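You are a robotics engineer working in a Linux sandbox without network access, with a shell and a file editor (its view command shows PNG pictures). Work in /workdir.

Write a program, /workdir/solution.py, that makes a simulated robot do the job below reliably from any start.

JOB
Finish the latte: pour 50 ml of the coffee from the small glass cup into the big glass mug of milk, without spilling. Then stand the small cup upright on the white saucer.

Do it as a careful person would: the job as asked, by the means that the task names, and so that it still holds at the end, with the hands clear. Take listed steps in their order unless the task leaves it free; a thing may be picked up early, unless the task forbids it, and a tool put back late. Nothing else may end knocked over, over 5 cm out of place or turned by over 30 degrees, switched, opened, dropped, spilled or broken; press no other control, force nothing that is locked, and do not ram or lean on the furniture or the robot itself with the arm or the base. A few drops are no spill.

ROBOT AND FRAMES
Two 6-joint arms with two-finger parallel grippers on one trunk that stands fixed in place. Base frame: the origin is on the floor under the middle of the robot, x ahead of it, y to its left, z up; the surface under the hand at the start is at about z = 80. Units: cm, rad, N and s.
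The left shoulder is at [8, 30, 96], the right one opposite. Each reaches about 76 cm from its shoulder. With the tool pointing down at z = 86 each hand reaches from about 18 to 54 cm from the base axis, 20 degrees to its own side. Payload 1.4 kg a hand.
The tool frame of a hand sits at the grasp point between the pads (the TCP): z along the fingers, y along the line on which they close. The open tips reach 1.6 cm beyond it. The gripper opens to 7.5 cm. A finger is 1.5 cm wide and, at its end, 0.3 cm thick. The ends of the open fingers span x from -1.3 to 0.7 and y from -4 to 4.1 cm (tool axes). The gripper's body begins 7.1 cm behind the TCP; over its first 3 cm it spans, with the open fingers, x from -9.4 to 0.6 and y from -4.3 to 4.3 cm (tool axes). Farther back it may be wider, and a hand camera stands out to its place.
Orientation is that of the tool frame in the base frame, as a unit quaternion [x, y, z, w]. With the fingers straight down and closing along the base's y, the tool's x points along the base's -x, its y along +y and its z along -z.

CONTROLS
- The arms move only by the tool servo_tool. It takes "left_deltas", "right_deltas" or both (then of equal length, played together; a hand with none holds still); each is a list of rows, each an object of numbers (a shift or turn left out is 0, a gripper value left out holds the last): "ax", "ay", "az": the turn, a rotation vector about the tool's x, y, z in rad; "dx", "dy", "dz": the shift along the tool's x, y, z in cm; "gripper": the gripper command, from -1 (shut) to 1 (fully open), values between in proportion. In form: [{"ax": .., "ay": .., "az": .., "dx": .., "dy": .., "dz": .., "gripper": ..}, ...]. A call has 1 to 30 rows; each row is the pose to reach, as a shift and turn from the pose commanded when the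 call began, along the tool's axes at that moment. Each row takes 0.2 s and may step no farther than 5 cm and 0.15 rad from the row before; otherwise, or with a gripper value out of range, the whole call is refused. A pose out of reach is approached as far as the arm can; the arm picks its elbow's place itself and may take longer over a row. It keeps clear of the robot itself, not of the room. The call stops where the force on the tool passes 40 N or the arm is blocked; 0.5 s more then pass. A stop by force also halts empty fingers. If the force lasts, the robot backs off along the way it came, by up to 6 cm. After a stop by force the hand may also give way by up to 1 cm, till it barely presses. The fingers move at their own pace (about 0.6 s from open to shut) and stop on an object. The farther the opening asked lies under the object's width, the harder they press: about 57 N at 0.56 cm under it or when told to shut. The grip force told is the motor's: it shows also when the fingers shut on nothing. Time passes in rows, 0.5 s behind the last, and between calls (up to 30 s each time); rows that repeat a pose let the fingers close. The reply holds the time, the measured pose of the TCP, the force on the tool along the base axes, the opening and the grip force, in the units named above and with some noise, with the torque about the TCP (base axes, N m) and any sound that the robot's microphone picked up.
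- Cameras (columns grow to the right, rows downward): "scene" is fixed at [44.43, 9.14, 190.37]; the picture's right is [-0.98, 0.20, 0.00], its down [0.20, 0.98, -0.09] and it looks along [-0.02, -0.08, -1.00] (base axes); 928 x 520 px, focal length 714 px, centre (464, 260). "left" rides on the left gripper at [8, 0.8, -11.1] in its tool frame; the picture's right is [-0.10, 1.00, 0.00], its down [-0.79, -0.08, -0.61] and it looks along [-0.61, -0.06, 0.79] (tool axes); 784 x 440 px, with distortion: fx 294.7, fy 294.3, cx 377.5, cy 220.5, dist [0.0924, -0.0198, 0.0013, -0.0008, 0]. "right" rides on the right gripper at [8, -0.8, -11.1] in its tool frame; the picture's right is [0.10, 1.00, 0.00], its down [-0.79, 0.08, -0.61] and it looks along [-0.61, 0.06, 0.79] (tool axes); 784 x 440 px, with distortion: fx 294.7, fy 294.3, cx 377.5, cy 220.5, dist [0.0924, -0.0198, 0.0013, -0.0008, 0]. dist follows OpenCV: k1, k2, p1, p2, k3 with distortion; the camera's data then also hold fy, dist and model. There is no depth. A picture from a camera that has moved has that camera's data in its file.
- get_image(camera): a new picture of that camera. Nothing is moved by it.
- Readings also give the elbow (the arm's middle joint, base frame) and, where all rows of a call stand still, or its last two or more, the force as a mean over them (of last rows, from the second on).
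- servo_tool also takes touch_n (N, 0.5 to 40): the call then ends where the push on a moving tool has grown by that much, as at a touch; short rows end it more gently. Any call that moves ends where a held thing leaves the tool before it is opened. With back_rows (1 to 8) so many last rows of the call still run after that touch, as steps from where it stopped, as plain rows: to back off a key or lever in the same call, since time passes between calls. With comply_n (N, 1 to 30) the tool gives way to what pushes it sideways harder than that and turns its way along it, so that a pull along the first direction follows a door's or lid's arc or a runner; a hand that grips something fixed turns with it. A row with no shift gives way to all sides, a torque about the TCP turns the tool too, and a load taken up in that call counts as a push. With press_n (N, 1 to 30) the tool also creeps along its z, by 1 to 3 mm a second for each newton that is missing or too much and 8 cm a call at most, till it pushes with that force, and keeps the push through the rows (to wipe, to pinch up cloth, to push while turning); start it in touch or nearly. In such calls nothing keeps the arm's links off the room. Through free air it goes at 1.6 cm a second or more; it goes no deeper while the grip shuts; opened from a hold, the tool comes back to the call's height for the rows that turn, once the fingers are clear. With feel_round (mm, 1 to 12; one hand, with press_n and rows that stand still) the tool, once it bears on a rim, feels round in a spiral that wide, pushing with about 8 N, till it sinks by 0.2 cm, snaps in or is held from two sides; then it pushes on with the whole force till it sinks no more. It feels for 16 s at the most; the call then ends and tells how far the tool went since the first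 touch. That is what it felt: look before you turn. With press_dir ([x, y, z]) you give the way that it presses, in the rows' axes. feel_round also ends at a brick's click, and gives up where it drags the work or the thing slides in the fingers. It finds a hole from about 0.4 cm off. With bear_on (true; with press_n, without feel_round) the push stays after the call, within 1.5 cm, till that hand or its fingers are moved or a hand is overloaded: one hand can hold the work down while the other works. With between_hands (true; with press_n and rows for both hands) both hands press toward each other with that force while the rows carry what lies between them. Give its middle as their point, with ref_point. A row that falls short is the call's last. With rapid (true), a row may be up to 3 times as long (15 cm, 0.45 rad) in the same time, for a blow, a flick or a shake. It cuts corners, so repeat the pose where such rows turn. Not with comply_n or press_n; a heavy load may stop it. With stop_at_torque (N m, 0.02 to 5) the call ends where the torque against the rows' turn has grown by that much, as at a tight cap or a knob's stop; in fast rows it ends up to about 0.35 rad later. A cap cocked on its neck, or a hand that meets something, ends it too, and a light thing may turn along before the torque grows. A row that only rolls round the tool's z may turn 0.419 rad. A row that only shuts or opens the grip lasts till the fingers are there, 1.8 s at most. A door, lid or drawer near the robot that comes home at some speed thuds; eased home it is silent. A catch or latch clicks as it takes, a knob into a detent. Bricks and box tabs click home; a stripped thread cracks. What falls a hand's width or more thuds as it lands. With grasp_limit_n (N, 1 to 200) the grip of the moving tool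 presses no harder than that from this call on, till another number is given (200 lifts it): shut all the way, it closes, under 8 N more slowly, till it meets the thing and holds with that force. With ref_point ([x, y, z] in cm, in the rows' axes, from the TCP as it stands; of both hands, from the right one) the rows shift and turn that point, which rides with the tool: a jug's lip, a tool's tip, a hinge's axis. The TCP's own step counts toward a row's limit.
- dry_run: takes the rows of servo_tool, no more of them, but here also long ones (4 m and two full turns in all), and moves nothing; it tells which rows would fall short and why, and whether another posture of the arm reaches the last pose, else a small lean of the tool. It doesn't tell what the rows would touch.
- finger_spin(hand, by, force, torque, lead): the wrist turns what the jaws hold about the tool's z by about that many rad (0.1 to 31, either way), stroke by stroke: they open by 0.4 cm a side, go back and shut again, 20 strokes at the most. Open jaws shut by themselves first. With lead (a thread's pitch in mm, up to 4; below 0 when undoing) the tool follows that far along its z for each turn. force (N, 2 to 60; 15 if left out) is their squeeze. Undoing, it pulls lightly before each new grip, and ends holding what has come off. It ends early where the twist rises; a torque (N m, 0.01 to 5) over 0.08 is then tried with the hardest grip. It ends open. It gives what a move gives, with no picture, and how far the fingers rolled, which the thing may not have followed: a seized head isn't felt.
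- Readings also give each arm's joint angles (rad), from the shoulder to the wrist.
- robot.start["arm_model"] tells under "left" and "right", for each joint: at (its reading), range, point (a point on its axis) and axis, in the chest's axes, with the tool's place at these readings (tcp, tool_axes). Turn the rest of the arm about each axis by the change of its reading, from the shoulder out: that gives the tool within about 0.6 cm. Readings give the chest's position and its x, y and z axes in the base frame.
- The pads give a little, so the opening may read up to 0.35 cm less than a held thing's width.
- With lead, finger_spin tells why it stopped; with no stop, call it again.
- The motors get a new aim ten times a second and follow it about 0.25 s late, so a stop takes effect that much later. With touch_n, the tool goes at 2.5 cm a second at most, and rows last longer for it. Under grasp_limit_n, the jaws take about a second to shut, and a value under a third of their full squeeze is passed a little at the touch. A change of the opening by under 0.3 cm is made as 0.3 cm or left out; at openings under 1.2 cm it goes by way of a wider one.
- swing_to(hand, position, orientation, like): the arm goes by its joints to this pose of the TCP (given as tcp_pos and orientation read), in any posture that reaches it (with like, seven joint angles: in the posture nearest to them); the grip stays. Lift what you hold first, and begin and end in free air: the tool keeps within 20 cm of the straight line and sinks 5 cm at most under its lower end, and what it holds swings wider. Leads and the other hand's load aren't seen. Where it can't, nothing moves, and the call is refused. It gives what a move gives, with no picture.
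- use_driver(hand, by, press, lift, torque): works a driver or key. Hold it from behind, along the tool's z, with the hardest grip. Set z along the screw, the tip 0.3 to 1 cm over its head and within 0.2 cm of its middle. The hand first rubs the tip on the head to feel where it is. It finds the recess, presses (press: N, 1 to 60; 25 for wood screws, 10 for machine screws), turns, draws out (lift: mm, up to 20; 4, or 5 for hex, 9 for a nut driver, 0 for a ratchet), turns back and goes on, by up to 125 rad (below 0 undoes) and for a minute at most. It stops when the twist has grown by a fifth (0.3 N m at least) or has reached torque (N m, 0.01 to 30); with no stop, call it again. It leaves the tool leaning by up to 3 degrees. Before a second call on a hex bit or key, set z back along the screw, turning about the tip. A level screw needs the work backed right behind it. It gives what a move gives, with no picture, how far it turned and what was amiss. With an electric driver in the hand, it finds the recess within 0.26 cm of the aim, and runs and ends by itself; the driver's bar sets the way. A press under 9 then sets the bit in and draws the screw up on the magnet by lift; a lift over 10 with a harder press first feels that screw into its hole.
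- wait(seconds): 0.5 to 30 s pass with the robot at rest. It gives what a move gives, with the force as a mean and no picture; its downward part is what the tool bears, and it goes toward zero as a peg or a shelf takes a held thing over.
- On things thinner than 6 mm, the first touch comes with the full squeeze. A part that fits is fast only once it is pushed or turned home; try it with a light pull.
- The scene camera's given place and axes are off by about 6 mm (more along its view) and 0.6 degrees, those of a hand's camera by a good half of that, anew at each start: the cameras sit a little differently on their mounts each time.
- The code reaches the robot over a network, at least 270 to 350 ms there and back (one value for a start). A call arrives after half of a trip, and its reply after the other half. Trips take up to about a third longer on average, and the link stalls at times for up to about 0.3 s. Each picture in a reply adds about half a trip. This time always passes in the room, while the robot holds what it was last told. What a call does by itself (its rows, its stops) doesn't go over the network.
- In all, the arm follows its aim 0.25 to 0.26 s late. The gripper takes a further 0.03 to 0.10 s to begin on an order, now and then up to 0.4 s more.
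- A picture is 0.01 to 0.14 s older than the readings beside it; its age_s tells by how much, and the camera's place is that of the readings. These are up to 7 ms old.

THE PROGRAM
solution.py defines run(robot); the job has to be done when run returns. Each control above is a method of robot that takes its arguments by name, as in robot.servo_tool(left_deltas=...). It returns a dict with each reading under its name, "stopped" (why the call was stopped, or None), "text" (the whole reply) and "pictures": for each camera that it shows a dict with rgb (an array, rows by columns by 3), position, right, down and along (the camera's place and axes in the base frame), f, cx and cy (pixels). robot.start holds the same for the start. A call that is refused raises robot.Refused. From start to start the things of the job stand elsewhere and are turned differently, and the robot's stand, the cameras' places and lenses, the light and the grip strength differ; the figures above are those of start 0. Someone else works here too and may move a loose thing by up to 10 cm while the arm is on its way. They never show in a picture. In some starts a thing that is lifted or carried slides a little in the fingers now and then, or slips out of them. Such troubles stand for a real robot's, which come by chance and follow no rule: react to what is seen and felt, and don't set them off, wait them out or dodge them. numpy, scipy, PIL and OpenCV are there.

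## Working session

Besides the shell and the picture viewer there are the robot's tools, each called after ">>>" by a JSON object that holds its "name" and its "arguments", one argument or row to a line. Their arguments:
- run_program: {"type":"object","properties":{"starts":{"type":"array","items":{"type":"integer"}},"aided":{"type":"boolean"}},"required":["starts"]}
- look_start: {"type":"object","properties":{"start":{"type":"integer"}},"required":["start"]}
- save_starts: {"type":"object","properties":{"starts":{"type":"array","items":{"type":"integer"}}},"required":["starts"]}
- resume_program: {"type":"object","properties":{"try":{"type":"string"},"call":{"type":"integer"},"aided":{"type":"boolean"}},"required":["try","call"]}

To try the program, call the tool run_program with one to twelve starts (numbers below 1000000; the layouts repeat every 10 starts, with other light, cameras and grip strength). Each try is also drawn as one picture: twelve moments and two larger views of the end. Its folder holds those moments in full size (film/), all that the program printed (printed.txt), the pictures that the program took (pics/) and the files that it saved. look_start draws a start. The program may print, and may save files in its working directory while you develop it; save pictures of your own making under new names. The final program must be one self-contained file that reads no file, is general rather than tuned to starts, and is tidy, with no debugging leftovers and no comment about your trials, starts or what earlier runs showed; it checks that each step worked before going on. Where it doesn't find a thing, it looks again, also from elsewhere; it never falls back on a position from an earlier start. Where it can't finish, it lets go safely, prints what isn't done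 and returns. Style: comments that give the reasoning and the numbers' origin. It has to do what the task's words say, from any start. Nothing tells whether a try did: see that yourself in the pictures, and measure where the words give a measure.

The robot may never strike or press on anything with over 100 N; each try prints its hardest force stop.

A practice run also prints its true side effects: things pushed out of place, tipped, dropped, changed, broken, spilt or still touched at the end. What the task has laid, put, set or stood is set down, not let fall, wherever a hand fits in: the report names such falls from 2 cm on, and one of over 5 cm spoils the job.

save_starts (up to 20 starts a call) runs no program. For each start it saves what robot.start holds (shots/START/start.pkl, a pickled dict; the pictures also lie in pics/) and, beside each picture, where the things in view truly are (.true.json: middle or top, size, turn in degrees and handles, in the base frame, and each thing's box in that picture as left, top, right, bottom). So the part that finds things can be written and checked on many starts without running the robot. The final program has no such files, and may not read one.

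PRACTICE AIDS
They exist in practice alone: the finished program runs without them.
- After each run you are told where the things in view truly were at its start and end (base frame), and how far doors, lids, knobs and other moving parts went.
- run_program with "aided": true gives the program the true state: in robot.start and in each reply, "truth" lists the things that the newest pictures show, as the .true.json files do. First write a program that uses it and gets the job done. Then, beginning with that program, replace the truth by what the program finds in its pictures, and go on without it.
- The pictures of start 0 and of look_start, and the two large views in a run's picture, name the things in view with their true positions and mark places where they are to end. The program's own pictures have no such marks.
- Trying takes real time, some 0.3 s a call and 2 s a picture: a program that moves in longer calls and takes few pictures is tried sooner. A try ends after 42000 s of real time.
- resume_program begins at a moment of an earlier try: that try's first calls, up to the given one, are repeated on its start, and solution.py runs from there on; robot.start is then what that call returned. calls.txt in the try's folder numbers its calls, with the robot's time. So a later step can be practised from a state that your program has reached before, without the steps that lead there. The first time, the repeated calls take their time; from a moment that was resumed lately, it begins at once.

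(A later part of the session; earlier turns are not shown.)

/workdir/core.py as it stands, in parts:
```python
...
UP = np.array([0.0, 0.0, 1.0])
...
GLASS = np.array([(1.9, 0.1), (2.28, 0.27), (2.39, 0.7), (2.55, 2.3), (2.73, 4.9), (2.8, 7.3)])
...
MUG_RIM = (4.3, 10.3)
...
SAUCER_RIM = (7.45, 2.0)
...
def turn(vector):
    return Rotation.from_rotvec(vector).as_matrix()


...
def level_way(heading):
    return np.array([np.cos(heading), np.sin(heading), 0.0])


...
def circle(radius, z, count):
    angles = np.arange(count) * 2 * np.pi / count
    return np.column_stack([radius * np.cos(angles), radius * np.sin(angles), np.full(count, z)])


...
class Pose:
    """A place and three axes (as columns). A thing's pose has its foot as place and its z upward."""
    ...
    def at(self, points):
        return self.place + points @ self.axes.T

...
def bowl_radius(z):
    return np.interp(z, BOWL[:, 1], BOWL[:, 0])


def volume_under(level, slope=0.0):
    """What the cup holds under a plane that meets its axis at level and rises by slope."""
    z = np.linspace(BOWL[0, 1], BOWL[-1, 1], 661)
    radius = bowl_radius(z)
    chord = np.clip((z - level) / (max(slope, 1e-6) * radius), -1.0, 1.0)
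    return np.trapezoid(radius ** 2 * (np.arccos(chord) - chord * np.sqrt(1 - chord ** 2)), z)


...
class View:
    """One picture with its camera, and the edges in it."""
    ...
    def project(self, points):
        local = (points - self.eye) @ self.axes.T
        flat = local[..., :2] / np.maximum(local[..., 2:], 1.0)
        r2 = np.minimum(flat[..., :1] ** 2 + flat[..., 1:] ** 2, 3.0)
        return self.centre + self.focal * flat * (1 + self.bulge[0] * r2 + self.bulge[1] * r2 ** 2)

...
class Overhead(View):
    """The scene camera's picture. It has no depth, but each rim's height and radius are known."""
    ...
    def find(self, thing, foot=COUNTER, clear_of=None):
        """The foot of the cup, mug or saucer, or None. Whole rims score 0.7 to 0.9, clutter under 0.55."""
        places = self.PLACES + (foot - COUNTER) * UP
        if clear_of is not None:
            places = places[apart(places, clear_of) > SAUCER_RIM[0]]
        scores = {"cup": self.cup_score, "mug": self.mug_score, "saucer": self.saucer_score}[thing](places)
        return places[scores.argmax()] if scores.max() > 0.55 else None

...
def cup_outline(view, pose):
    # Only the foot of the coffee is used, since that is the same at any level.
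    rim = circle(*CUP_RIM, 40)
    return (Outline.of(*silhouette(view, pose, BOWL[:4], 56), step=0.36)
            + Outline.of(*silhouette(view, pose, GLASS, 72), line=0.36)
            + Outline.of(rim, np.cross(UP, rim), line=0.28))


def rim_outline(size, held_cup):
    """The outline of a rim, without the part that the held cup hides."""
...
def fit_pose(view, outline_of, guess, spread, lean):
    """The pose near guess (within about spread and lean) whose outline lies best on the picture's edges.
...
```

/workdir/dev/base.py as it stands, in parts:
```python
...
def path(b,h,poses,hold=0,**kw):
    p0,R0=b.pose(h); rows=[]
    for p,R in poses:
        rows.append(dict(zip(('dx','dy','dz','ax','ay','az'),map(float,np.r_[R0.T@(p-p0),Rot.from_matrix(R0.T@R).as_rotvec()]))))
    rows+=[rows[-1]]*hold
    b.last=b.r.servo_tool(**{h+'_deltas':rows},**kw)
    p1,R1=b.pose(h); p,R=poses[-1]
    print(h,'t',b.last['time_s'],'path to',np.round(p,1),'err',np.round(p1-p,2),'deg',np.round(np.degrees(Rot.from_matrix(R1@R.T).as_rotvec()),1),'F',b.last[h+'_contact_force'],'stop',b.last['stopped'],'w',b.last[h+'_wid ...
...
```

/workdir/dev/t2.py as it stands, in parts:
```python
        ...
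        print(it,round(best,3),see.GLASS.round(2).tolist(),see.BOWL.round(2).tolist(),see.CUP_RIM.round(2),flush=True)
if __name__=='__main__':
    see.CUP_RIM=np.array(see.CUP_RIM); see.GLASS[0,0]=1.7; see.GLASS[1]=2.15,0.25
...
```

View /workdir/runs/011_start0/film.png

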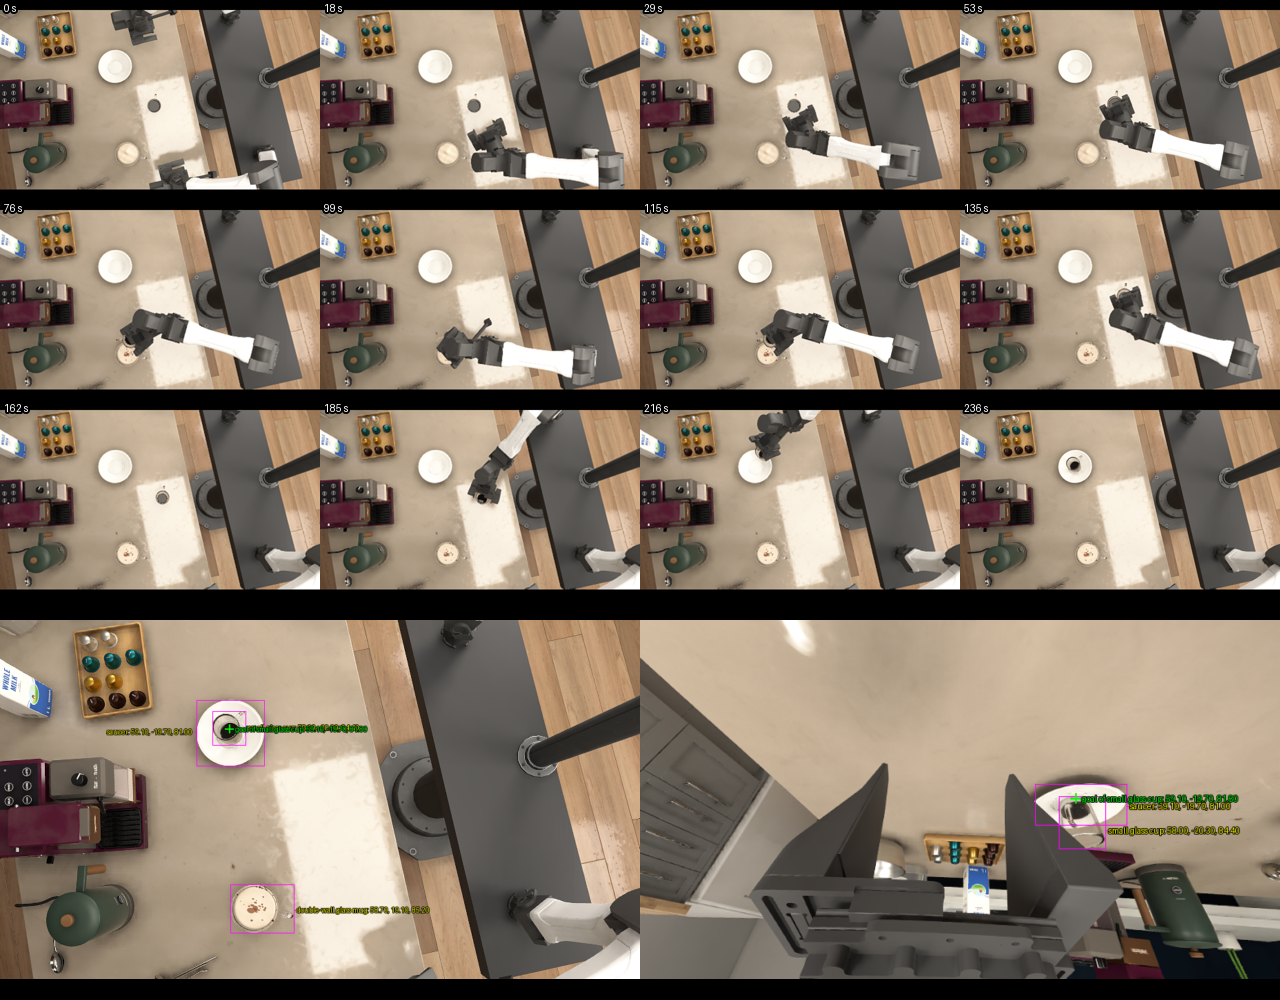

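```bash
cd /workdir; cat runs/011_start0/log.txt | cut -c1-210; ls runs/011_start0 runs/011_start0/film
```

```text
   1.9 # 1 left 6 move<rise<park [39.48, 30.24, 96.2] w 7.5 0.1 F [-2.0, -0.9, -3.5] 
   4.1 # 2 left 6 move<park<survey [32.14, 38.94, 98.51] w 7.5 0.1 F [4.0, -0.3, 2.4] 
   6.1 # 3 right 6 move<rise<park [39.78, -30.07, 96.37] w 7.5 0.0 F [0.4, 0.0, -2.9] 
   8.2 # 4 right 6 move<park<survey [31.99, -38.95, 98.25] w 7.5 0.0 F [3.1, 0.1, 1.4] 
   8.2 SURVEY [[45.7, 2.7, 80.0], [59.8, 18.9, 80.0], [59.2, -18.9, 80.0], -108.0]
   8.2 CHOOSE_GRASP ('left', -80, 'handle rel', -28)
  18.0 # 6 left 27 move<approach<pick_up [44.05, 11.01, 96.98] w 7.5 0.1 F [-4.3, 0.0, -0.3] 
  21.9 # 8 left 8 move<approach<pick_up [44.39, 10.68, 90.04] w 7.5 0.1 F [0.1, 0.0, 2.2] 
  23.1 # 9 left 2 move<approach<pick_up [44.15, 10.71, 89.4] w 7.5 0.1 F [-0.7, -0.1, 0.7] 
  23.1 FIT 10 approach score 0.68 at [46.21, 1.29, 79.36] d [0.51, -1.41, -0.64] lean [4.7, -0.5, -0.0] [([45.3, 0.2, 83.8], -109.0, 0)]
  26.2 # 11 left 6 move<approach<pick_up [44.94, 5.87, 86.39] w 7.5 0.1 F [-6.3, 2.1, 0.5] 
  27.4 # 12 left 2 move<approach<pick_up [45.19, 5.95, 86.37] w 7.5 0.1 F [-2.6, 1.2, 0.8] 
  28.7 # 13 left 2 move<approach<pick_up [45.29, 5.9, 86.55] w 7.5 0.1 F [-0.5, -0.6, -1.9] 
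  28.7 FIT 14 approach score 0.65 at [46.35, 1.3, 79.44] d [0.14, 0.01, 0.08] lean [-1.6, -0.6, -0.0] [([45.3, 0.2, 83.8], -109.0, 0)]
  31.7 # 15 left 6 move<approach<pick_up [46.34, 1.44, 83.57] w 7.5 0.0 F [-5.6, 3.1, 1.0] 
  32.9 # 16 left 2 move<approach<pick_up [46.45, 1.32, 83.12] w 7.5 0.1 F [-3.3, 2.0, 1.1] 
  32.9 FIT 17 approach score 0.62 at [46.49, 2.14, 79.65] d [0.15, 0.84, 0.21] lean [-0.1, 0.5, 0.0] [([45.3, 0.2, 83.8], -109.0, 0)]
  35.2 # 18 left 2 move<approach<pick_up [46.65, 1.75, 83.07] w 7.5 0.0 F [4.6, -2.9, -0.8] 
  36.5 # 19 left 2 move<approach<pick_up [46.16, 2.37, 82.73] w 7.5 0.0 F [-1.6, -0.2, -1.6] 
  37.7 # 20 left 2 move<approach<pick_up [46.32, 2.31, 82.91] w 7.5 0.1 F [2.8, -1.3, -2.2] 
  38.9 # 21 left 2 move<approach<pick_up [46.51, 2.18, 83.26] w 7.5 0.2 F [5.6, -1.4, -1.5] 
  38.9 FIT 22 approach score 0.61 at [46.58, 2.31, 79.67] d [0.09, 0.17, 0.02] lean [0.4, 0.1, 0.0] [([45.3, 0.2, 83.8], -109.0, 0)]
  42.6 # 23 left 1 grip<pick_up<pour<run [46.41, 2.18, 83.34] w 5.35 13.6 F [2.5, -1.2, -0.4] 
  44.5 # 24 left 2 grip<pick_up<pour<run [46.41, 2.19, 83.34] w 5.31 55.3 F [2.0, -0.4, -0.9] 
  44.5 FIT 25 see_held_cup score 0.62 at [46.7, 2.35, 79.69] d [0.24, 0.02, -0.06] lean [0.1, -0.7, -0.0] [([45.4, 0.3, 83.8], -108.0, 0)]
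  44.5 SEE_HELD_CUP ('tcp in cup', [-0.02, -0.26, 3.65], 'rot', [-0.4, -0.8, -0.2])
  44.5 LEVEL 25 66.90471107705794
  48.0 # 26 left 6 move<pick_up<pour [45.83, 2.56, 86.19] w 5.31 54.9 F [-0.4, -0.4, -4.0] 
  51.1 # 27 left 11 move<rise<pick_up [45.65, 2.68, 96.94] w 5.31 55.4 F [-0.6, 0.4, -4.0] 
  51.1 FIT 28 see_held_cup score 0.64 at [45.88, 2.89, 93.32] d [0.05, -0.01, 0.03] lean [-0.3, -0.6, -0.0] [([44.7, 0.7, 97.3], -108.0, 2)]
  51.1 SEE_HELD_CUP ('tcp in cup', [-0.02, -0.27, 3.63], 'rot', [-0.9, -0.3, -0.2])
  51.1 SURVEY [None, [59.8, 18.9, 80.0], [59.2, -18.9, 80.0], None]
  61.3 # 30 left 30 move<pour_stages<pour [56.71, 12.6, 98.16] w 5.31 54.8 F [-3.1, 2.5, -1.3] 
  62.5 # 31 left 2 move<pour_stages<pour [56.85, 12.65, 97.2] w 5.31 55.2 F [-1.4, 1.4, -1.3] 
  65.7 # 32 left 11 tilt<g<pour_stages [57.32, 13.92, 97.36] w 5.31 55.0 F [-10.3, 3.2, -6.1] 
  65.7 TILT heading 18 skew 45 0.0->30.0 reached 29.3 lip-mug [-0.65, -0.84, 8.98]
  65.7 FIT 33 see_held_cup score 0.6 at [56.59, 12.54, 94.1] d [0.13, -0.01, 0.0] lean [0.2, -0.7, 0.3] [([58.8, 13.5, 97.9], -11.0, 31)]
  65.7 SEE_HELD_CUP ('tcp in cup', [-0.08, -0.22, 3.61], 'rot', [-0.8, 0.5, -0.2])
  65.7 FIT 33 aim score 0.75 at [58.91, 19.04, 80.21] d [-0.89, 0.14, 0.21] lean [1.8, 2.9, 0.0] [([58.8, 13.5, 97.9], -11.0, 31)]
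  70.0 # 34 left 11 tilt<g<pour_stages [57.86, 14.28, 95.35] w 5.29 55.1 F [1.2, -1.5, -2.0] 
  70.0 TILT heading 18 skew 45 30.0->65.1 reached 64.3 lip-mug [0.43, -0.01, 3.82]
  74.7 # 35 left 19 tilt<g<pour_stages [56.5, 12.37, 96.21] w 5.29 54.8 F [5.6, -2.8, 0.5] 
  74.7 TILT heading 18 skew 45 64.3->0.0 reached 2.3 lip-mug [-1.62, -3.56, 9.5]
  75.9 # 36 left 2 move<pour_stages<pour [56.49, 12.46, 97.03] w 5.29 54.6 F [4.8, -2.0, -0.8] 
  75.9 FIT 37 see_held_cup score 0.63 at [56.6, 12.75, 93.35] d [0.06, 0.04, -0.07] lean [0.0, -0.5, -0.0] [([57.9, 12.1, 97.9], -10.0, 6)]
  75.9 SEE_HELD_CUP ('tcp in cup', [-0.11, -0.25, 3.68], 'rot', [-0.6, 1.0, -0.2])
  75.9 LEVEL 37 35.405983959155385
  80.1 # 38 left 11 tilt<g<pour_stages [56.4, 12.94, 98.08] w 5.24 51.6 F [-6.3, 1.9, -3.7] 
  80.1 TILT heading 18 skew 45 0.0->30.0 reached 28.8 lip-mug [-1.22, -1.66, 9.55]
  80.1 FIT 39 see_held_cup score 0.58 at [55.55, 11.59, 94.87] d [-0.21, 0.01, 0.16] lean [0.0, 0.3, -0.1] [([57.7, 12.5, 98.7], -8.0, 30)]
  80.1 SEE_HELD_CUP ('tcp in cup', [0.11, -0.26, 3.57], 'rot', [-0.8, 0.7, -0.2])
  80.1 FIT 39 aim score 0.66 at [58.53, 19.52, 79.87] d [-0.9, 0.8, -0.32] lean [4.2, 2.9, 0.0] [([57.7, 12.5, 98.7], -8.0, 30)]
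  83.3 # 40 left 4 move<aim<pour_stages [56.58, 13.0, 96.09] w 5.24 51.2 F [0.9, 0.3, 0.5] 
  83.3 FIT 41 see_held_cup score 0.61 at [55.75, 11.57, 92.85] d [0.09, -0.04, -0.07] lean [0.6, -0.7, 0.2] [([58.0, 12.6, 96.6], -8.0, 31)]
  83.3 SEE_HELD_CUP ('tcp in cup', [0.07, -0.2, 3.63], 'rot', [-1.1, 1.6, -0.2])
  83.3 FIT 41 aim score 0.65 at [59.27, 19.94, 79.57] d [0.22, 1.17, -0.26] lean [5.4, 1.3, 0.0] [([58.0, 12.6, 96.6], -8.0, 31)]
  88.1 # 42 left 13 tilt<g<pour_stages [57.74, 14.66, 94.08] w 5.24 51.8 F [-9.1, -0.7, -1.9] 
  88.1 TILT heading 18 skew 45 30.0->73.9 reached 73.5 lip-mug [0.15, -0.06, 2.46]
  93.3 # 43 left 22 tilt<g<pour_stages [56.53, 12.78, 95.73] w 5.24 52.0 F [1.1, 0.2, -1.3] 
  93.3 TILT heading 18 skew 45 73.5->0.0 reached 1.8 lip-mug [-1.71, -3.4, 9.71]
  94.7 # 44 left 2 move<pour_stages<pour [56.57, 12.71, 96.27] w 5.24 51.9 F [2.8, -1.0, -2.8] 
  94.7 FIT 45 see_held_cup score 0.63 at [56.48, 12.93, 92.63] d [-0.04, 0.01, -0.01] lean [-0.2, -0.5, -0.0] [([57.8, 12.4, 97.1], -7.0, 6)]
  94.7 SEE_HELD_CUP ('tcp in cup', [0.13, -0.25, 3.64], 'rot', [-0.7, 2.0, -0.2])
  94.7 LEVEL 45 20.16844466297829
  99.2 # 46 left 11 tilt<g<pour_stages [56.43, 12.8, 97.28] w 5.24 51.9 F [-9.8, 2.2, -5.3] 
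  99.2 TILT heading 18 skew 45 0.0->30.0 reached 28.6 lip-mug [-1.27, -2.04, 9.43]
  99.2 FIT 47 see_held_cup score 0.55 at [55.72, 11.49, 94.02] d [0.06, 0.07, 0.03] lean [0.3, 0.4, -0.2] [([57.8, 12.4, 97.9], -7.0, 30)]
  99.2 SEE_HELD_CUP ('tcp in cup', [0.04, -0.25, 3.57], 'rot', [-1.2, 1.7, -0.2])
  99.2 FIT 47 aim score 0.65 at [58.8, 19.41, 79.85] d [-0.7, 0.45, 0.33] lean [4.2, 1.6, 0.0] [([57.8, 12.4, 97.9], -7.0, 30)]
 101.8 # 48 left 3 move<aim<pour_stages [56.37, 12.58, 95.88] w 5.24 51.7 F [6.0, -1.6, 1.2] 
 101.8 FIT 49 see_held_cup score 0.58 at [55.55, 11.24, 92.58] d [-0.04, 0.02, -0.08] lean [0.0, 0.0, -0.0] [([57.7, 12.2, 96.3], -8.0, 31)]
 101.8 SEE_HELD_CUP ('tcp in cup', [0.05, -0.3, 3.64], 'rot', [-1.3, 1.7, -0.2])
 101.8 FIT 49 aim score 0.62 at [59.19, 19.6, 79.66] d [0.11, 0.95, -0.15] lean [4.8, 1.0, 0.0] [([57.7, 12.2, 96.3], -8.0, 31)]
 106.7 # 50 left 14 tilt<g<pour_stages [57.62, 14.49, 94.21] w 5.24 51.9 F [-11.5, -0.8, -2.1] 
 106.7 TILT heading 18 skew 45 30.0->75.0 reached 74.4 lip-mug [0.14, -0.03, 2.41]
 112.0 # 51 left 22 tilt<g<pour_stages [56.43, 12.55, 95.78] w 5.24 51.6 F [2.0, -1.3, -1.2] 
 112.0 TILT heading 18 skew 45 74.4->0.0 reached 2.2 lip-mug [-1.64, -3.39, 9.63]
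 113.2 # 52 left 2 move<pour_stages<pour [56.44, 12.52, 96.55] w 5.24 51.9 F [1.5, -0.2, -1.6] 
 113.2 FIT 53 see_held_cup score 0.64 at [56.31, 12.77, 92.9] d [-0.12, -0.09, -0.01] lean [-0.0, -0.2, -0.0] [([57.7, 12.2, 97.4], -6.0, 6)]
 113.2 SEE_HELD_CUP ('tcp in cup', [0.2, -0.26, 3.65], 'rot', [-1.2, 1.9, -0.2])
 113.2 LEVEL 53 17.10544071518721
 123.4 # 55 left 28 move<carry<carry_aside [34.13, 31.45, 97.08] w 5.24 52.2 F [-0.6, 1.3, -3.1] 
 124.8 # 56 right 3 move<park<survey [28.33, -43.24, 97.93] w 7.5 0.1 F [2.5, 0.7, 1.1] 
 124.8 SURVEY [None, [59.8, 18.9, 80.0], [59.2, -18.9, 80.0], None]
 134.9 # 58 left 30 move<carry<lower_over [41.73, 0.35, 96.98] w 5.24 51.8 F [-3.9, 2.4, -1.8] 
 136.2 # 59 left 2 move<carry<lower_over [41.66, -0.16, 96.92] w 5.24 50.8 F [-7.9, 3.0, -2.1] 
 136.2 FIT 60 see_held_cup score 0.67 at [41.8, -0.13, 93.27] d [-0.08, -0.21, -0.0] lean [0.3, -0.1, -0.0] [([40.5, -2.1, 97.3], -110.0, 2)]
 136.2 SEE_HELD_CUP ('tcp in cup', [-0.03, -0.15, 3.65], 'rot', [-1.3, 1.5, -0.2])
 140.2 # 61 left 9 move<carry<lower_over [42.2, -0.56, 88.16] w 5.24 51.3 F [2.1, -1.7, 1.3] 
 141.4 # 62 left 2 move<carry<lower_over [41.72, -0.01, 87.29] w 5.24 51.5 F [1.0, -1.6, 0.2] 
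 141.4 FIT 63 see_held_cup score 0.66 at [41.94, 0.17, 83.63] d [0.08, 0.18, -0.01] lean [0.4, 0.4, 0.0] [([40.6, -1.9, 87.7], -110.0, 2)]
 141.4 SEE_HELD_CUP ('tcp in cup', [0.11, -0.27, 3.66], 'rot', [-0.9, 1.1, -0.2])
 143.9 # 64 left 3 move<carry<lower_over [41.89, -0.2, 85.56] w 5.24 51.4 F [0.4, -0.8, 1.4] 
 145.2 # 65 left 2 move<carry<lower_over [41.72, -0.19, 85.13] w 5.24 52.0 F [-1.1, 0.2, -0.1] 
 145.2 FIT 66 see_held_cup score 0.65 at [41.97, -0.03, 81.48] d [-0.02, 0.03, 0.01] lean [-0.0, 0.2, -0.0] [([40.7, -2.0, 85.6], -109.0, 1)]
 145.2 SEE_HELD_CUP ('tcp in cup', [0.14, -0.27, 3.65], 'rot', [-0.7, 1.1, -0.2])
 149.3 # 67 left 10 set_down<put_aside<serve [42.13, -0.59, 83.39] w 5.24 51.6 F [0.5, 0.1, -0.1] stopped in row 10 (left hand): the force on the tool changed by as much as was asked; the commanded pose now lie
 150.6 # 68 left 1 release<set_down<put_aside<serve [42.16, -0.56, 83.39] w 7.5 0.1 F [-0.2, -0.1, -0.4] 
 153.5 # 69 left 10 move<back_off<set_down [41.32, 7.49, 88.67] w 7.5 0.1 F [2.1, -2.4, -1.6] 
 155.6 # 70 left 6 move<rise<back_off [41.12, 7.64, 96.49] w 7.5 0.1 F [-0.1, -1.3, -1.9] 
 160.6 # 71 left 21 move<park<survey [32.19, 38.89, 98.35] w 7.5 0.1 F [-3.1, -1.3, -1.5] 
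 162.1 # 72 right 3 move<park<survey [31.38, -38.91, 97.73] w 7.5 0.0 F [-4.6, -0.6, -2.5] 
 162.1 SURVEY [[41.8, -0.3, 80.0], [59.8, 18.9, 80.0], [59.2, -18.9, 80.0], -114.0]
 162.1 SURVEY [[41.8, -0.3, 80.0], [59.8, 18.9, 80.0], [59.2, -18.9, 80.0], -114.0]
 162.1 CHOOSE_GRASP ('right', 60, 'handle rel', -174)
 173.2 # 75 right 22 move<approach<pick_up [38.09, -7.8, 96.91] w 7.5 0.0 F [-6.4, -3.1, -2.3] 
 176.8 # 77 right 7 move<approach<pick_up [37.85, -7.21, 90.12] w 7.5 0.1 F [0.2, -0.5, 1.9] 
 178.0 # 78 right 2 move<approach<pick_up [37.76, -7.33, 89.41] w 7.5 0.1 F [-0.9, 0.2, 2.6] 
 178.0 FIT 79 approach score 0.55 at [41.17, -0.57, 80.55] d [-0.63, -0.27, 0.55] lean [-2.6, 2.6, -0.0] [([41.1, -2.5, 83.8], -110.0, 0)]
 180.8 # 80 right 4 move<approach<pick_up [38.45, -4.93, 87.51] w 7.5 0.1 F [-5.0, -3.3, 0.7] 
 182.0 # 81 right 2 move<approach<pick_up [38.83, -4.68, 87.77] w 7.5 0.1 F [-2.8, -2.3, 0.7] 
 182.0 FIT 82 approach score 0.61 at [40.89, -1.07, 80.81] d [-0.27, -0.5, 0.27] lean [2.4, 0.6, -0.1] [([41.1, -2.5, 83.8], -110.0, 0)]
 185.0 # 83 right 5 move<approach<pick_up [40.79, -1.37, 84.37] w 7.5 0.1 F [-4.9, -2.9, 0.9] 
 185.0 FIT 84 approach score 0.62 at [41.04, -1.06, 80.59] d [0.14, 0.01, -0.22] lean [1.7, -0.4, -0.0] [([41.1, -2.5, 83.8], -110.0, 0)]
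 187.3 # 85 right 2 move<approach<pick_up [41.33, -0.97, 84.61] w 7.5 0.0 F [-1.0, -0.9, 1.8] 
 188.6 # 86 right 2 move<approach<pick_up [41.12, -1.09, 84.23] w 7.5 0.0 F [-3.3, -1.2, 0.7] 
 188.6 FIT 87 approach score 0.6 at [41.17, -1.3, 80.57] d [0.13, -0.24, -0.02] lean [1.3, -0.5, -0.0] [([41.1, -2.5, 83.8], -110.0, 0)]
 190.8 # 88 right 2 move<approach<pick_up [41.18, -1.38, 84.1] w 7.5 0.0 F [-2.2, -0.3, 0.5] 
 190.8 FIT 89 approach score 0.61 at [41.15, -1.32, 80.62] d [-0.02, -0.02, 0.05] lean [0.8, -0.5, -0.0] [([41.1, -2.5, 83.8], -110.0, 0)]
 194.6 # 90 right 1 grip<pick_up<serve<run [41.12, -1.42, 84.02] w 5.33 13.1 F [-1.7, 0.3, 1.2] 
 196.4 # 91 right 2 grip<pick_up<serve<run [41.13, -1.43, 84.02] w 5.29 55.8 F [-0.5, -0.4, 1.4] 
 196.4 FIT 92 see_held_cup score 0.64 at [41.11, -1.31, 80.6] d [0.01, 0.07, 0.06] lean [-0.4, -0.8, -0.0] [([41.1, -2.4, 83.8], -110.0, 0)]
 196.4 SEE_HELD_CUP ('tcp in cup', [-0.0, -0.03, 3.42], 'rot', [1.0, 1.0, -0.2])
 199.6 # 93 right 6 move<pick_up<serve [40.46, -1.92, 86.29] w 5.29 55.7 F [2.0, 1.6, -4.9] 
 202.5 # 94 right 10 move<rise<pick_up [40.34, -2.13, 96.83] w 5.29 55.9 F [0.9, 1.0, -3.9] 
 202.5 FIT 95 see_held_cup score 0.63 at [40.15, -2.1, 93.42] d [-0.02, -0.0, 0.0] lean [-0.3, 0.5, 0.0] [([40.1, -3.2, 96.6], -110.0, 3)]
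 202.5 SEE_HELD_CUP ('tcp in cup', [-0.02, -0.03, 3.42], 'rot', [0.7, 0.5, -0.2])
 202.5 SURVEY [None, [59.8, 18.9, 80.0], [59.2, -18.9, 80.0], None]
 210.9 # 97 right 23 move<carry<lower_over [52.78, -21.63, 97.51] w 5.29 55.4 F [-4.0, -0.3, -1.4] 
 212.2 # 98 right 2 move<carry<lower_over [52.91, -22.09, 96.81] w 5.29 55.5 F [-2.7, 0.4, -1.7] 
 212.2 FIT 99 see_held_cup score 0.56 at [52.96, -21.95, 93.44] d [0.05, 0.07, 0.05] lean [0.8, -0.2, -0.0] [([52.0, -22.5, 96.7], -143.0, 1)]
 212.2 SEE_HELD_CUP ('tcp in cup', [-0.07, -0.04, 3.38], 'rot', [0.1, 1.1, -0.2])
 215.6 # 100 right 7 move<carry<put_on_saucer [53.36, -22.18, 90.74] w 5.29 55.7 F [-0.3, -0.6, 1.5] 
 216.9 # 101 right 2 move<carry<put_on_saucer [52.94, -22.24, 90.04] w 5.29 56.0 F [0.9, -0.1, 0.2] 
 216.9 FIT 102 see_held_cup score 0.61 at [52.92, -22.21, 86.55] d [-0.05, -0.03, -0.12] lean [-0.5, 0.8, 0.0] [([52.1, -22.9, 89.9], -144.0, 2)]
 216.9 SEE_HELD_CUP ('tcp in cup', [-0.06, -0.04, 3.49], 'rot', [0.2, 0.2, -0.2])
 216.9 FIT 102 put_on_saucer score 0.87 at [59.34, -19.12, 80.76] d [0.14, -0.22, 0.76] lean [2.8, -1.6, 0.0] [([52.1, -22.9, 89.9], -144.0, 2)]
 219.8 # 103 right 4 move<carry<put_on_saucer [56.22, -20.68, 88.99] w 5.29 56.0 F [-8.2, -1.0, -0.4] 
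 219.8 FIT 104 see_held_cup score 0.61 at [56.27, -20.67, 85.59] d [0.01, -0.02, 0.09] lean [0.4, -0.4, 0.0] [([55.5, -21.3, 88.9], -143.0, 2)]
 219.8 SEE_HELD_CUP ('tcp in cup', [-0.02, -0.0, 3.4], 'rot', [0.0, 0.7, -0.2])
 219.8 FIT 104 put_on_saucer score 0.74 at [59.29, -19.18, 80.63] d [-0.02, -0.02, -0.13] lean [2.7, -1.3, 0.0] [([55.5, -21.3, 88.9], -143.0, 2)]
 223.1 # 105 right 6 move<carry<put_on_saucer [59.25, -19.41, 86.36] w 5.29 55.4 F [-7.6, -0.7, 0.5] 
 224.6 # 106 right 10 set_down<put_on_saucer<serve [59.06, -19.5, 85.85] w 5.29 56.1 F [1.6, -0.2, -0.9] stopped in row 3 (right hand): the force on the tool changed by as much as was asked; the commanded pose 
 226.1 # 107 right 10 set_down<put_on_saucer<serve [58.9, -19.54, 85.49] w 5.29 56.3 F [0.5, -0.6, -0.9] stopped in row 3 (right hand): the force on the tool changed by as much as was asked; the commanded pose 
 227.4 # 108 right 1 release<set_down<put_on_saucer<serve [59.02, -19.49, 85.58] w 7.49 0.0 F [-0.3, 0.4, -0.5] 
 230.3 # 109 right 10 move<back_off<set_down [52.37, -22.95, 91.69] w 7.49 0.1 F [3.3, 0.9, -1.3] 
 232.0 # 110 right 4 move<rise<back_off [52.01, -22.94, 96.27] w 7.49 0.1 F [-0.2, -0.7, -2.0] 
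 235.6 # 111 right 13 move<park<survey [32.08, -39.12, 98.04] w 7.49 0.1 F [0.4, 1.3, -2.1] 
 235.6 SURVEY [[58.9, -18.6, 80.9], [59.8, 18.9, 80.0], [59.2, -18.9, 80.0], -141.0]
runs/011_start0:
calls.txt
data.pkl
film
film.png
log.txt
pics
printed.txt
solution.py

runs/011_start0/film:
00_0s.png
01_18s.png
02_29s.png
03_53s.png
04_76s.png
05_99s.png
06_115s.png
07_135s.png
08_162s.png
09_185s.png
10_216s.png
11_236s.png
```

```bash
cd /workdir
cat > dev/view.py <<'E'
"""view.py RUN level|cup|rim [pic numbers] -> dev/c.png"""
import sys,pickle,glob; sys.path.insert(0,'/workdir')
from core import *
def load(run):
    D=pickle.load(open(glob.glob(f'/workdir/runs/{run}*/data.pkl')[0] if '/' not in run else run,'rb'))
    return D,{d[1]:d for d in D if d[0]=='pic'}
def crop(v,frame,pts,S,lab,gain=1.0,col=(0,255,0)):
    px=v.project(frame); c=(px.max(0)+px.min(0))/2; w=max(np.ptp(px,axis=0))*0.6; s=S/(2*w)
    M=np.array([[-s,0,S/2+s*c[0]],[0,-s,S/2+s*c[1]]]); im=cv2.warpAffine(np.clip(255*(v.rgb[:,:,::-1]/255)**(1/gain),0,255).astype(np.uint8),M,(S,S),flags=cv2.INTER_CUBIC)
    if len(pts):
      for p in v.project(pts)@M[:,:2].T+M[:,2]: cv2.circle(im,(int(p[0]*8),int(p[1]*8)),6,col,-1,cv2.LINE_AA,3)
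    cv2.putText(im,lab,(3,14),0,.5,(0,255,255),1); return im
def save(out,n=4):
    while len(out)%n: out.append(out[0]*0)
    cv2.imwrite('/workdir/dev/c.png',np.vstack([np.hstack(out[i:i+n]) for i in range(0,len(out),n)]))
def level_of(vol):
    L=np.arange(1.0,7.6,0.02); return np.interp(vol,[volume_under(l) for l in L],L)
CUPBOX=np.vstack([circle(r,z,24) for r,z in GLASS])
if __name__=='__main__':
    out=[]; kind=sys.argv[2]; only=[int(a) for a in sys.argv[3:]]
    for run in sys.argv[1].split(','):
      D,P=load(run)
      for d in D:
        if only and d[1] not in only: continue
        if d[0]=='level' and kind=='level':
            v=View(P[d[1]][3]); c=Pose(*d[2]); pts=[]
            if d[4] is not None: l=level_of(d[4]); pts=c.at(circle(bowl_radius(l),l,16))
            out.append(crop(v,c.at(CUPBOX),pts,320,f'{run} {d[1]} {d[4] or -1:.1f}',1.6))
        if d[0]=='fit' and kind=='cup' and d[2] in('approach','see_held_cup'):
            v=View(P[d[1]][3]); c=Pose(*d[4]); out.append(crop(v,c.at(CUPBOX),c.at(cup_outline(v,c).points),320,f'{run} {d[1]} {d[5]:.2f}'))
        if d[0]=='fit' and kind=='rim' and d[2] not in('approach','see_held_cup'):
            v=View(P[d[1]][3]); c=Pose(*d[4]); pts=c.at(d[8]) if len(d)>8 else c.at(circle(*(MUG_RIM if d[2]=='aim' else SAUCER_RIM),48))
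            out.append(crop(v,np.vstack([pts,pts.mean(0)+1.4*(pts-pts.mean(0))]),pts,320,f'{run} {d[1]} {d[5]:.2f}'))
    save(out)
E
python3 dev/view.py 011 level; cp dev/c.png dev/c1.png; python3 dev/view.py 011 rim; python3 -c "
import cv2,numpy as np
cv2.imwrite('dev/c.png',np.vstack([cv2.imread('dev/c1.png'),cv2.imread('dev/c.png')]))"; sed -n '66,68p;106,108p' runs/011_start0/calls.txt | cut -c1-300; grep stopped runs/011_start0/log.txt | head -1
```

```text
66 145.5 s get_image
67 149.3 s servo_tool
68 150.6 s servo_tool
106 224.6 s servo_tool
107 226.1 s servo_tool
108 227.4 s servo_tool
 149.3 # 67 left 10 set_down<put_aside<serve [42.13, -0.59, 83.39] w 5.24 51.6 F [0.5, 0.1, -0.1] stopped in row 10 (left hand): the force on the tool changed by as much as was asked; the commanded pose now lies on the row's line, as far along as the tool got
```

View /workdir/dev/c.png

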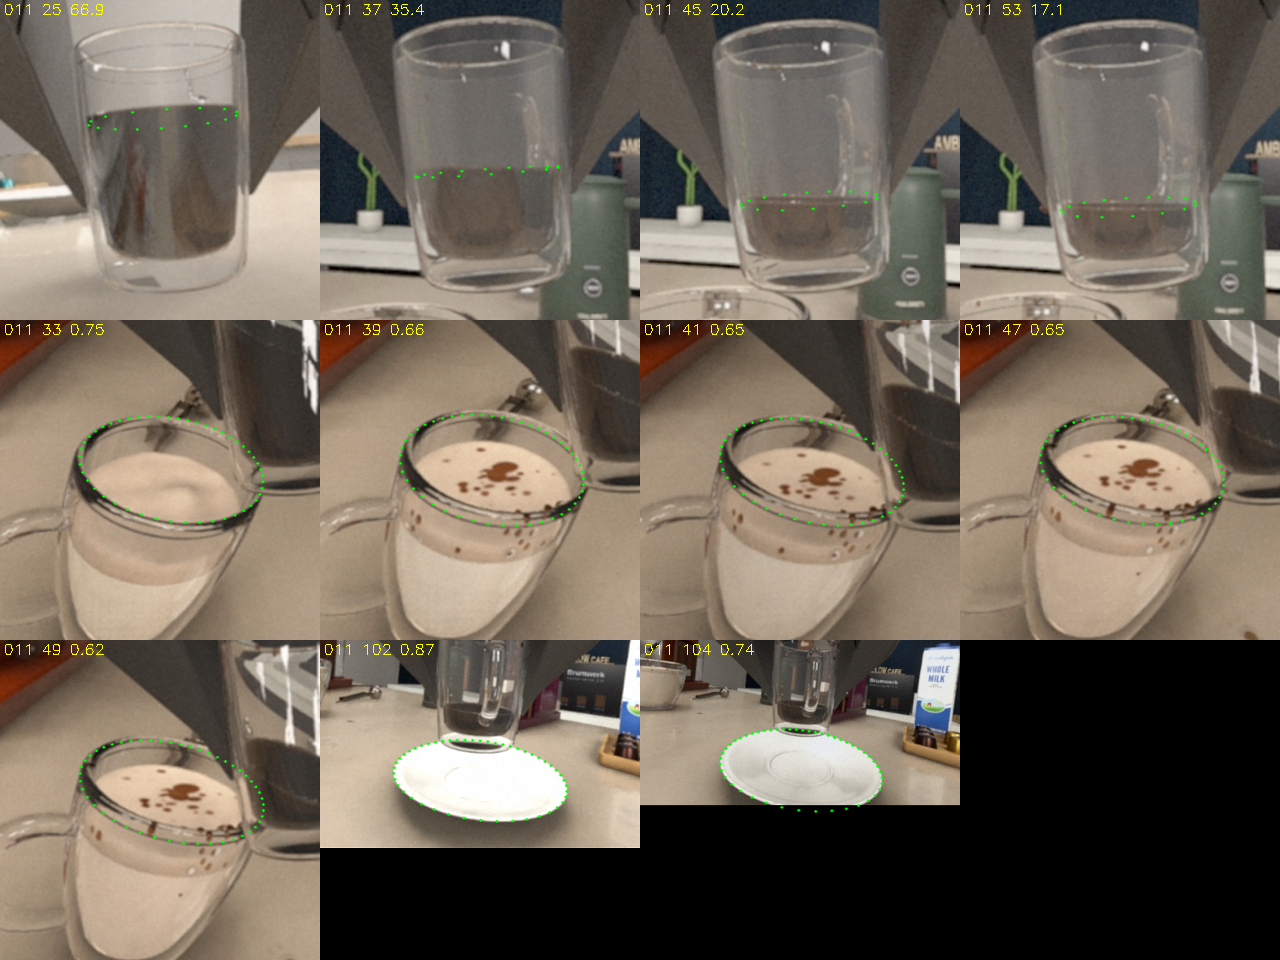

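```bash
cd /workdir; cat > dev/stain.py <<'E'
import sys; sys.path.insert(0,'/workdir/dev')
from view import *
from base import truth
out=[]
for run in sys.argv[1].split(','):
    D,P=load(run); S=[d for d in D if d[0]=='pic' and d[2]=='scene']
    for d in (S[0],S[-1]):
        v=Overhead(d[3]); m=v.find('mug',clear_of=v.find('saucer'))
        if m is None: m=last
        last=m
        out.append(crop(v,m+circle(13,3,12),[],320 if ',' in sys.argv[1] else 640,f'{run} {d[1]}'))
save(out,4 if ',' in sys.argv[1] else 2)
E
python3 dev/stain.py 011
```

```text
(no output)
```

View /workdir/dev/c.png

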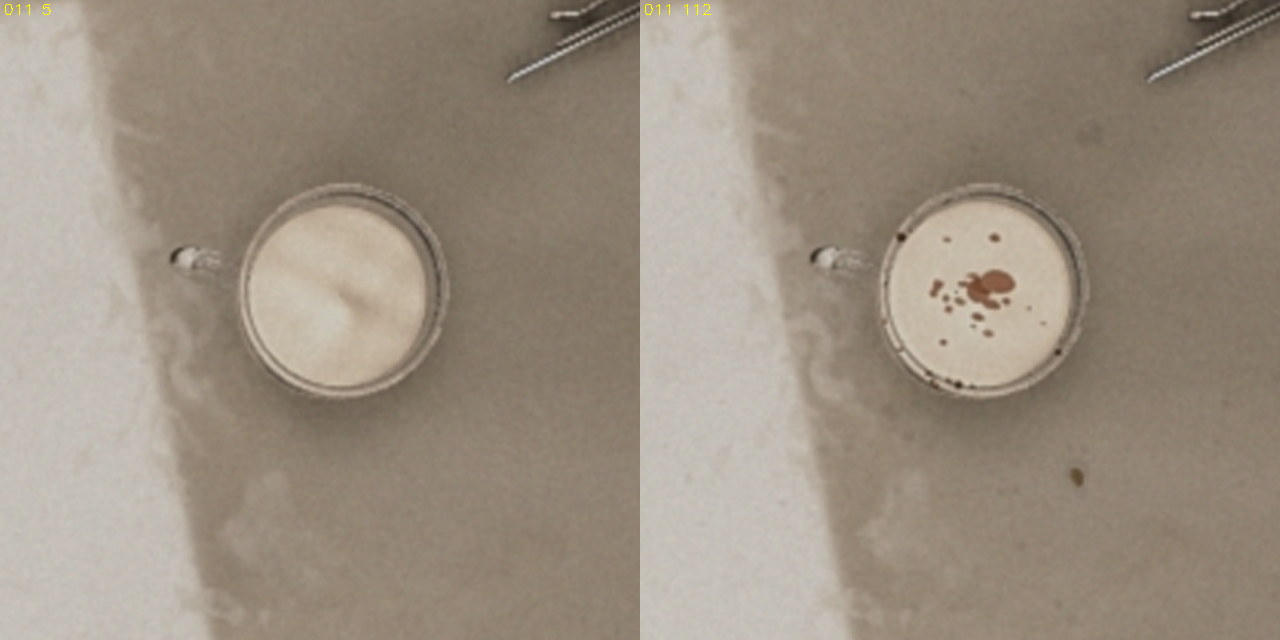

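```bash
cd /workdir; cat > dev/t7.py <<'E'
import sys,json; sys.path.insert(0,'/workdir/dev')
from view import *
for s in range(10):
    T=json.load(open(f'shots/{s}/pics/000_scene.true.json')); T=T['things'] if isinstance(T,dict) else T
    g=lambda n:[o for o in T if o['name']==n][0]
    if s==0: print(T[0])
    for key in ('double-wall glass mug','saucer','small glass cup'):
        c=np.array(g(key)['centre']); out=[]
        for o in T:
            if o['name'] in('double-wall glass mug','saucer','small glass cup') or 'size' not in o: continue
            d=turn(-np.radians(o.get('yaw',0))*UP)@(c-np.array(o['centre'])); dist=np.linalg.norm(np.maximum(np.abs(d[:2])-np.array(o['size'][:2])/2,0))
            if dist<17: out.append((round(float(dist)),o['name'][-18:],round(o['foot_top_z'][1]),np.round(np.array(o['centre'][:2])).astype(int).tolist()))
        if out: print(s,key[-6:],c[:2],sorted(out)[:4])
E
python3 dev/t7.py
cat > dev/t8.py <<'E'
import sys; sys.path.insert(0,'/workdir/dev')
from view import *
D,P=load('011'); rng=np.random.default_rng(1)
for i,d in enumerate(D):
    if d[0]=='fit' and d[1] in (10,14,79,33,39,102) and d[2]!='see_held_cup':
        v=View(P[d[1]][3]); c=Pose(*d[4]); res=[]
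        o=cup_outline if d[2]=='approach' else rim_outline(MUG_RIM if d[2]=='aim' else SAUCER_RIM,Pose(*D[i-1][4]))
        for r in (2,3,3,4,4,5,5,6,7,8,9,10):
            g=Pose(c.place+r*level_way(rng.uniform(0,6.3)),np.eye(3)); p,s=fit_pose(v,o,g,1.4,0.04); res.append(f'{r}:{s:.2f}/{np.linalg.norm(p.place-c.place):.1f}')
        print(d[1],d[2],round(d[5],2),' '.join(res))
E
python3 dev/t8.py
```

```text
{'name': 'small glass cup', 'centre': [45.3, 0.2, 83.8], 'size': [8.2, 5.6, 7.6], 'yaw': -109.0, 'tilt': 0, 'foot_top_z': [80.0, 87.6], 'box': [427, 243, 467, 297]}
3 ss mug [57.3 19.2] [(12, 'milk thermometer', 84, [68, 29])]
5 ss mug [60.  14.7] [(16, 'milk thermometer', 84, [73, 29])]
8 ss mug [52.  25.1] [(16, 'milk thermometer', 84, [68, 34]), (17, 'lla coffee capsule', 84, [52, 44])]
9 saucer [ 62.4 -14.9] [(16, 'ooden capsule tray', 82, [82, -34])]
10 approach 0.68 2:0.68/0.1 3:0.68/0.1 3:0.68/0.1 4:0.68/0.1 4:0.67/0.9 5:0.67/0.9 5:0.68/0.1 6:0.67/0.9 7:0.30/5.8 8:0.38/12.8 9:0.58/6.7 10:0.27/12.2
14 approach 0.65 2:0.66/0.0 3:0.66/0.1 3:0.66/0.1 4:0.66/0.1 4:0.66/0.0 5:0.66/0.0 5:0.66/0.0 6:0.66/0.0 7:0.55/5.9 8:0.66/0.0 9:0.25/13.2 10:0.32/12.4Traceback (most recent call last):
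  File "/workdir/dev/t8.py", line 9, in <module>
    g=Pose(c.place+r*level_way(rng.uniform(0,6.3)),np.eye(3)); p,s=fit_pose(v,o,g,1.4,0.04); res.append(f'{r}:{s:.2f}/{np.linalg.norm(p.place-c.place):.1f}')
                                                                   ~~~~~~~~^^^^^^^^^^^^^^^^
  File "/workdir/core.py", line 343, in fit_pose
    step, line = view.match(places[:, None] + outline.points @ axes, outline.tangents @ axes, blur)
                 ~~~~~~~~~~^^^^^^^^^^^^^^^^^^^^^^^^^^^^^^^^^^^^^^^^^^^^^^^^^^^^^^^^^^^^^^^^^^^^^^^^
  File "/workdir/core.py", line 209, in match
    gx, gy, cos2, sin2 = np.moveaxis(self.sample(self.edges(blur), pixels), -1, 0)
                                     ~~~~~~~~~~~^^^^^^^^^^^^^^^^^^^^^^^^^^
  File "/workdir/core.py", line 177, in sample
    rows = pixels.reshape(-1, pixels.shape[-2], 2).astype(np.float32)
           ~~~~~~~~~~~~~~^^^^^^^^^^^^^^^^^^^^^^^^^
ValueError: cannot reshape array of size 0 into shape (0,2)
```

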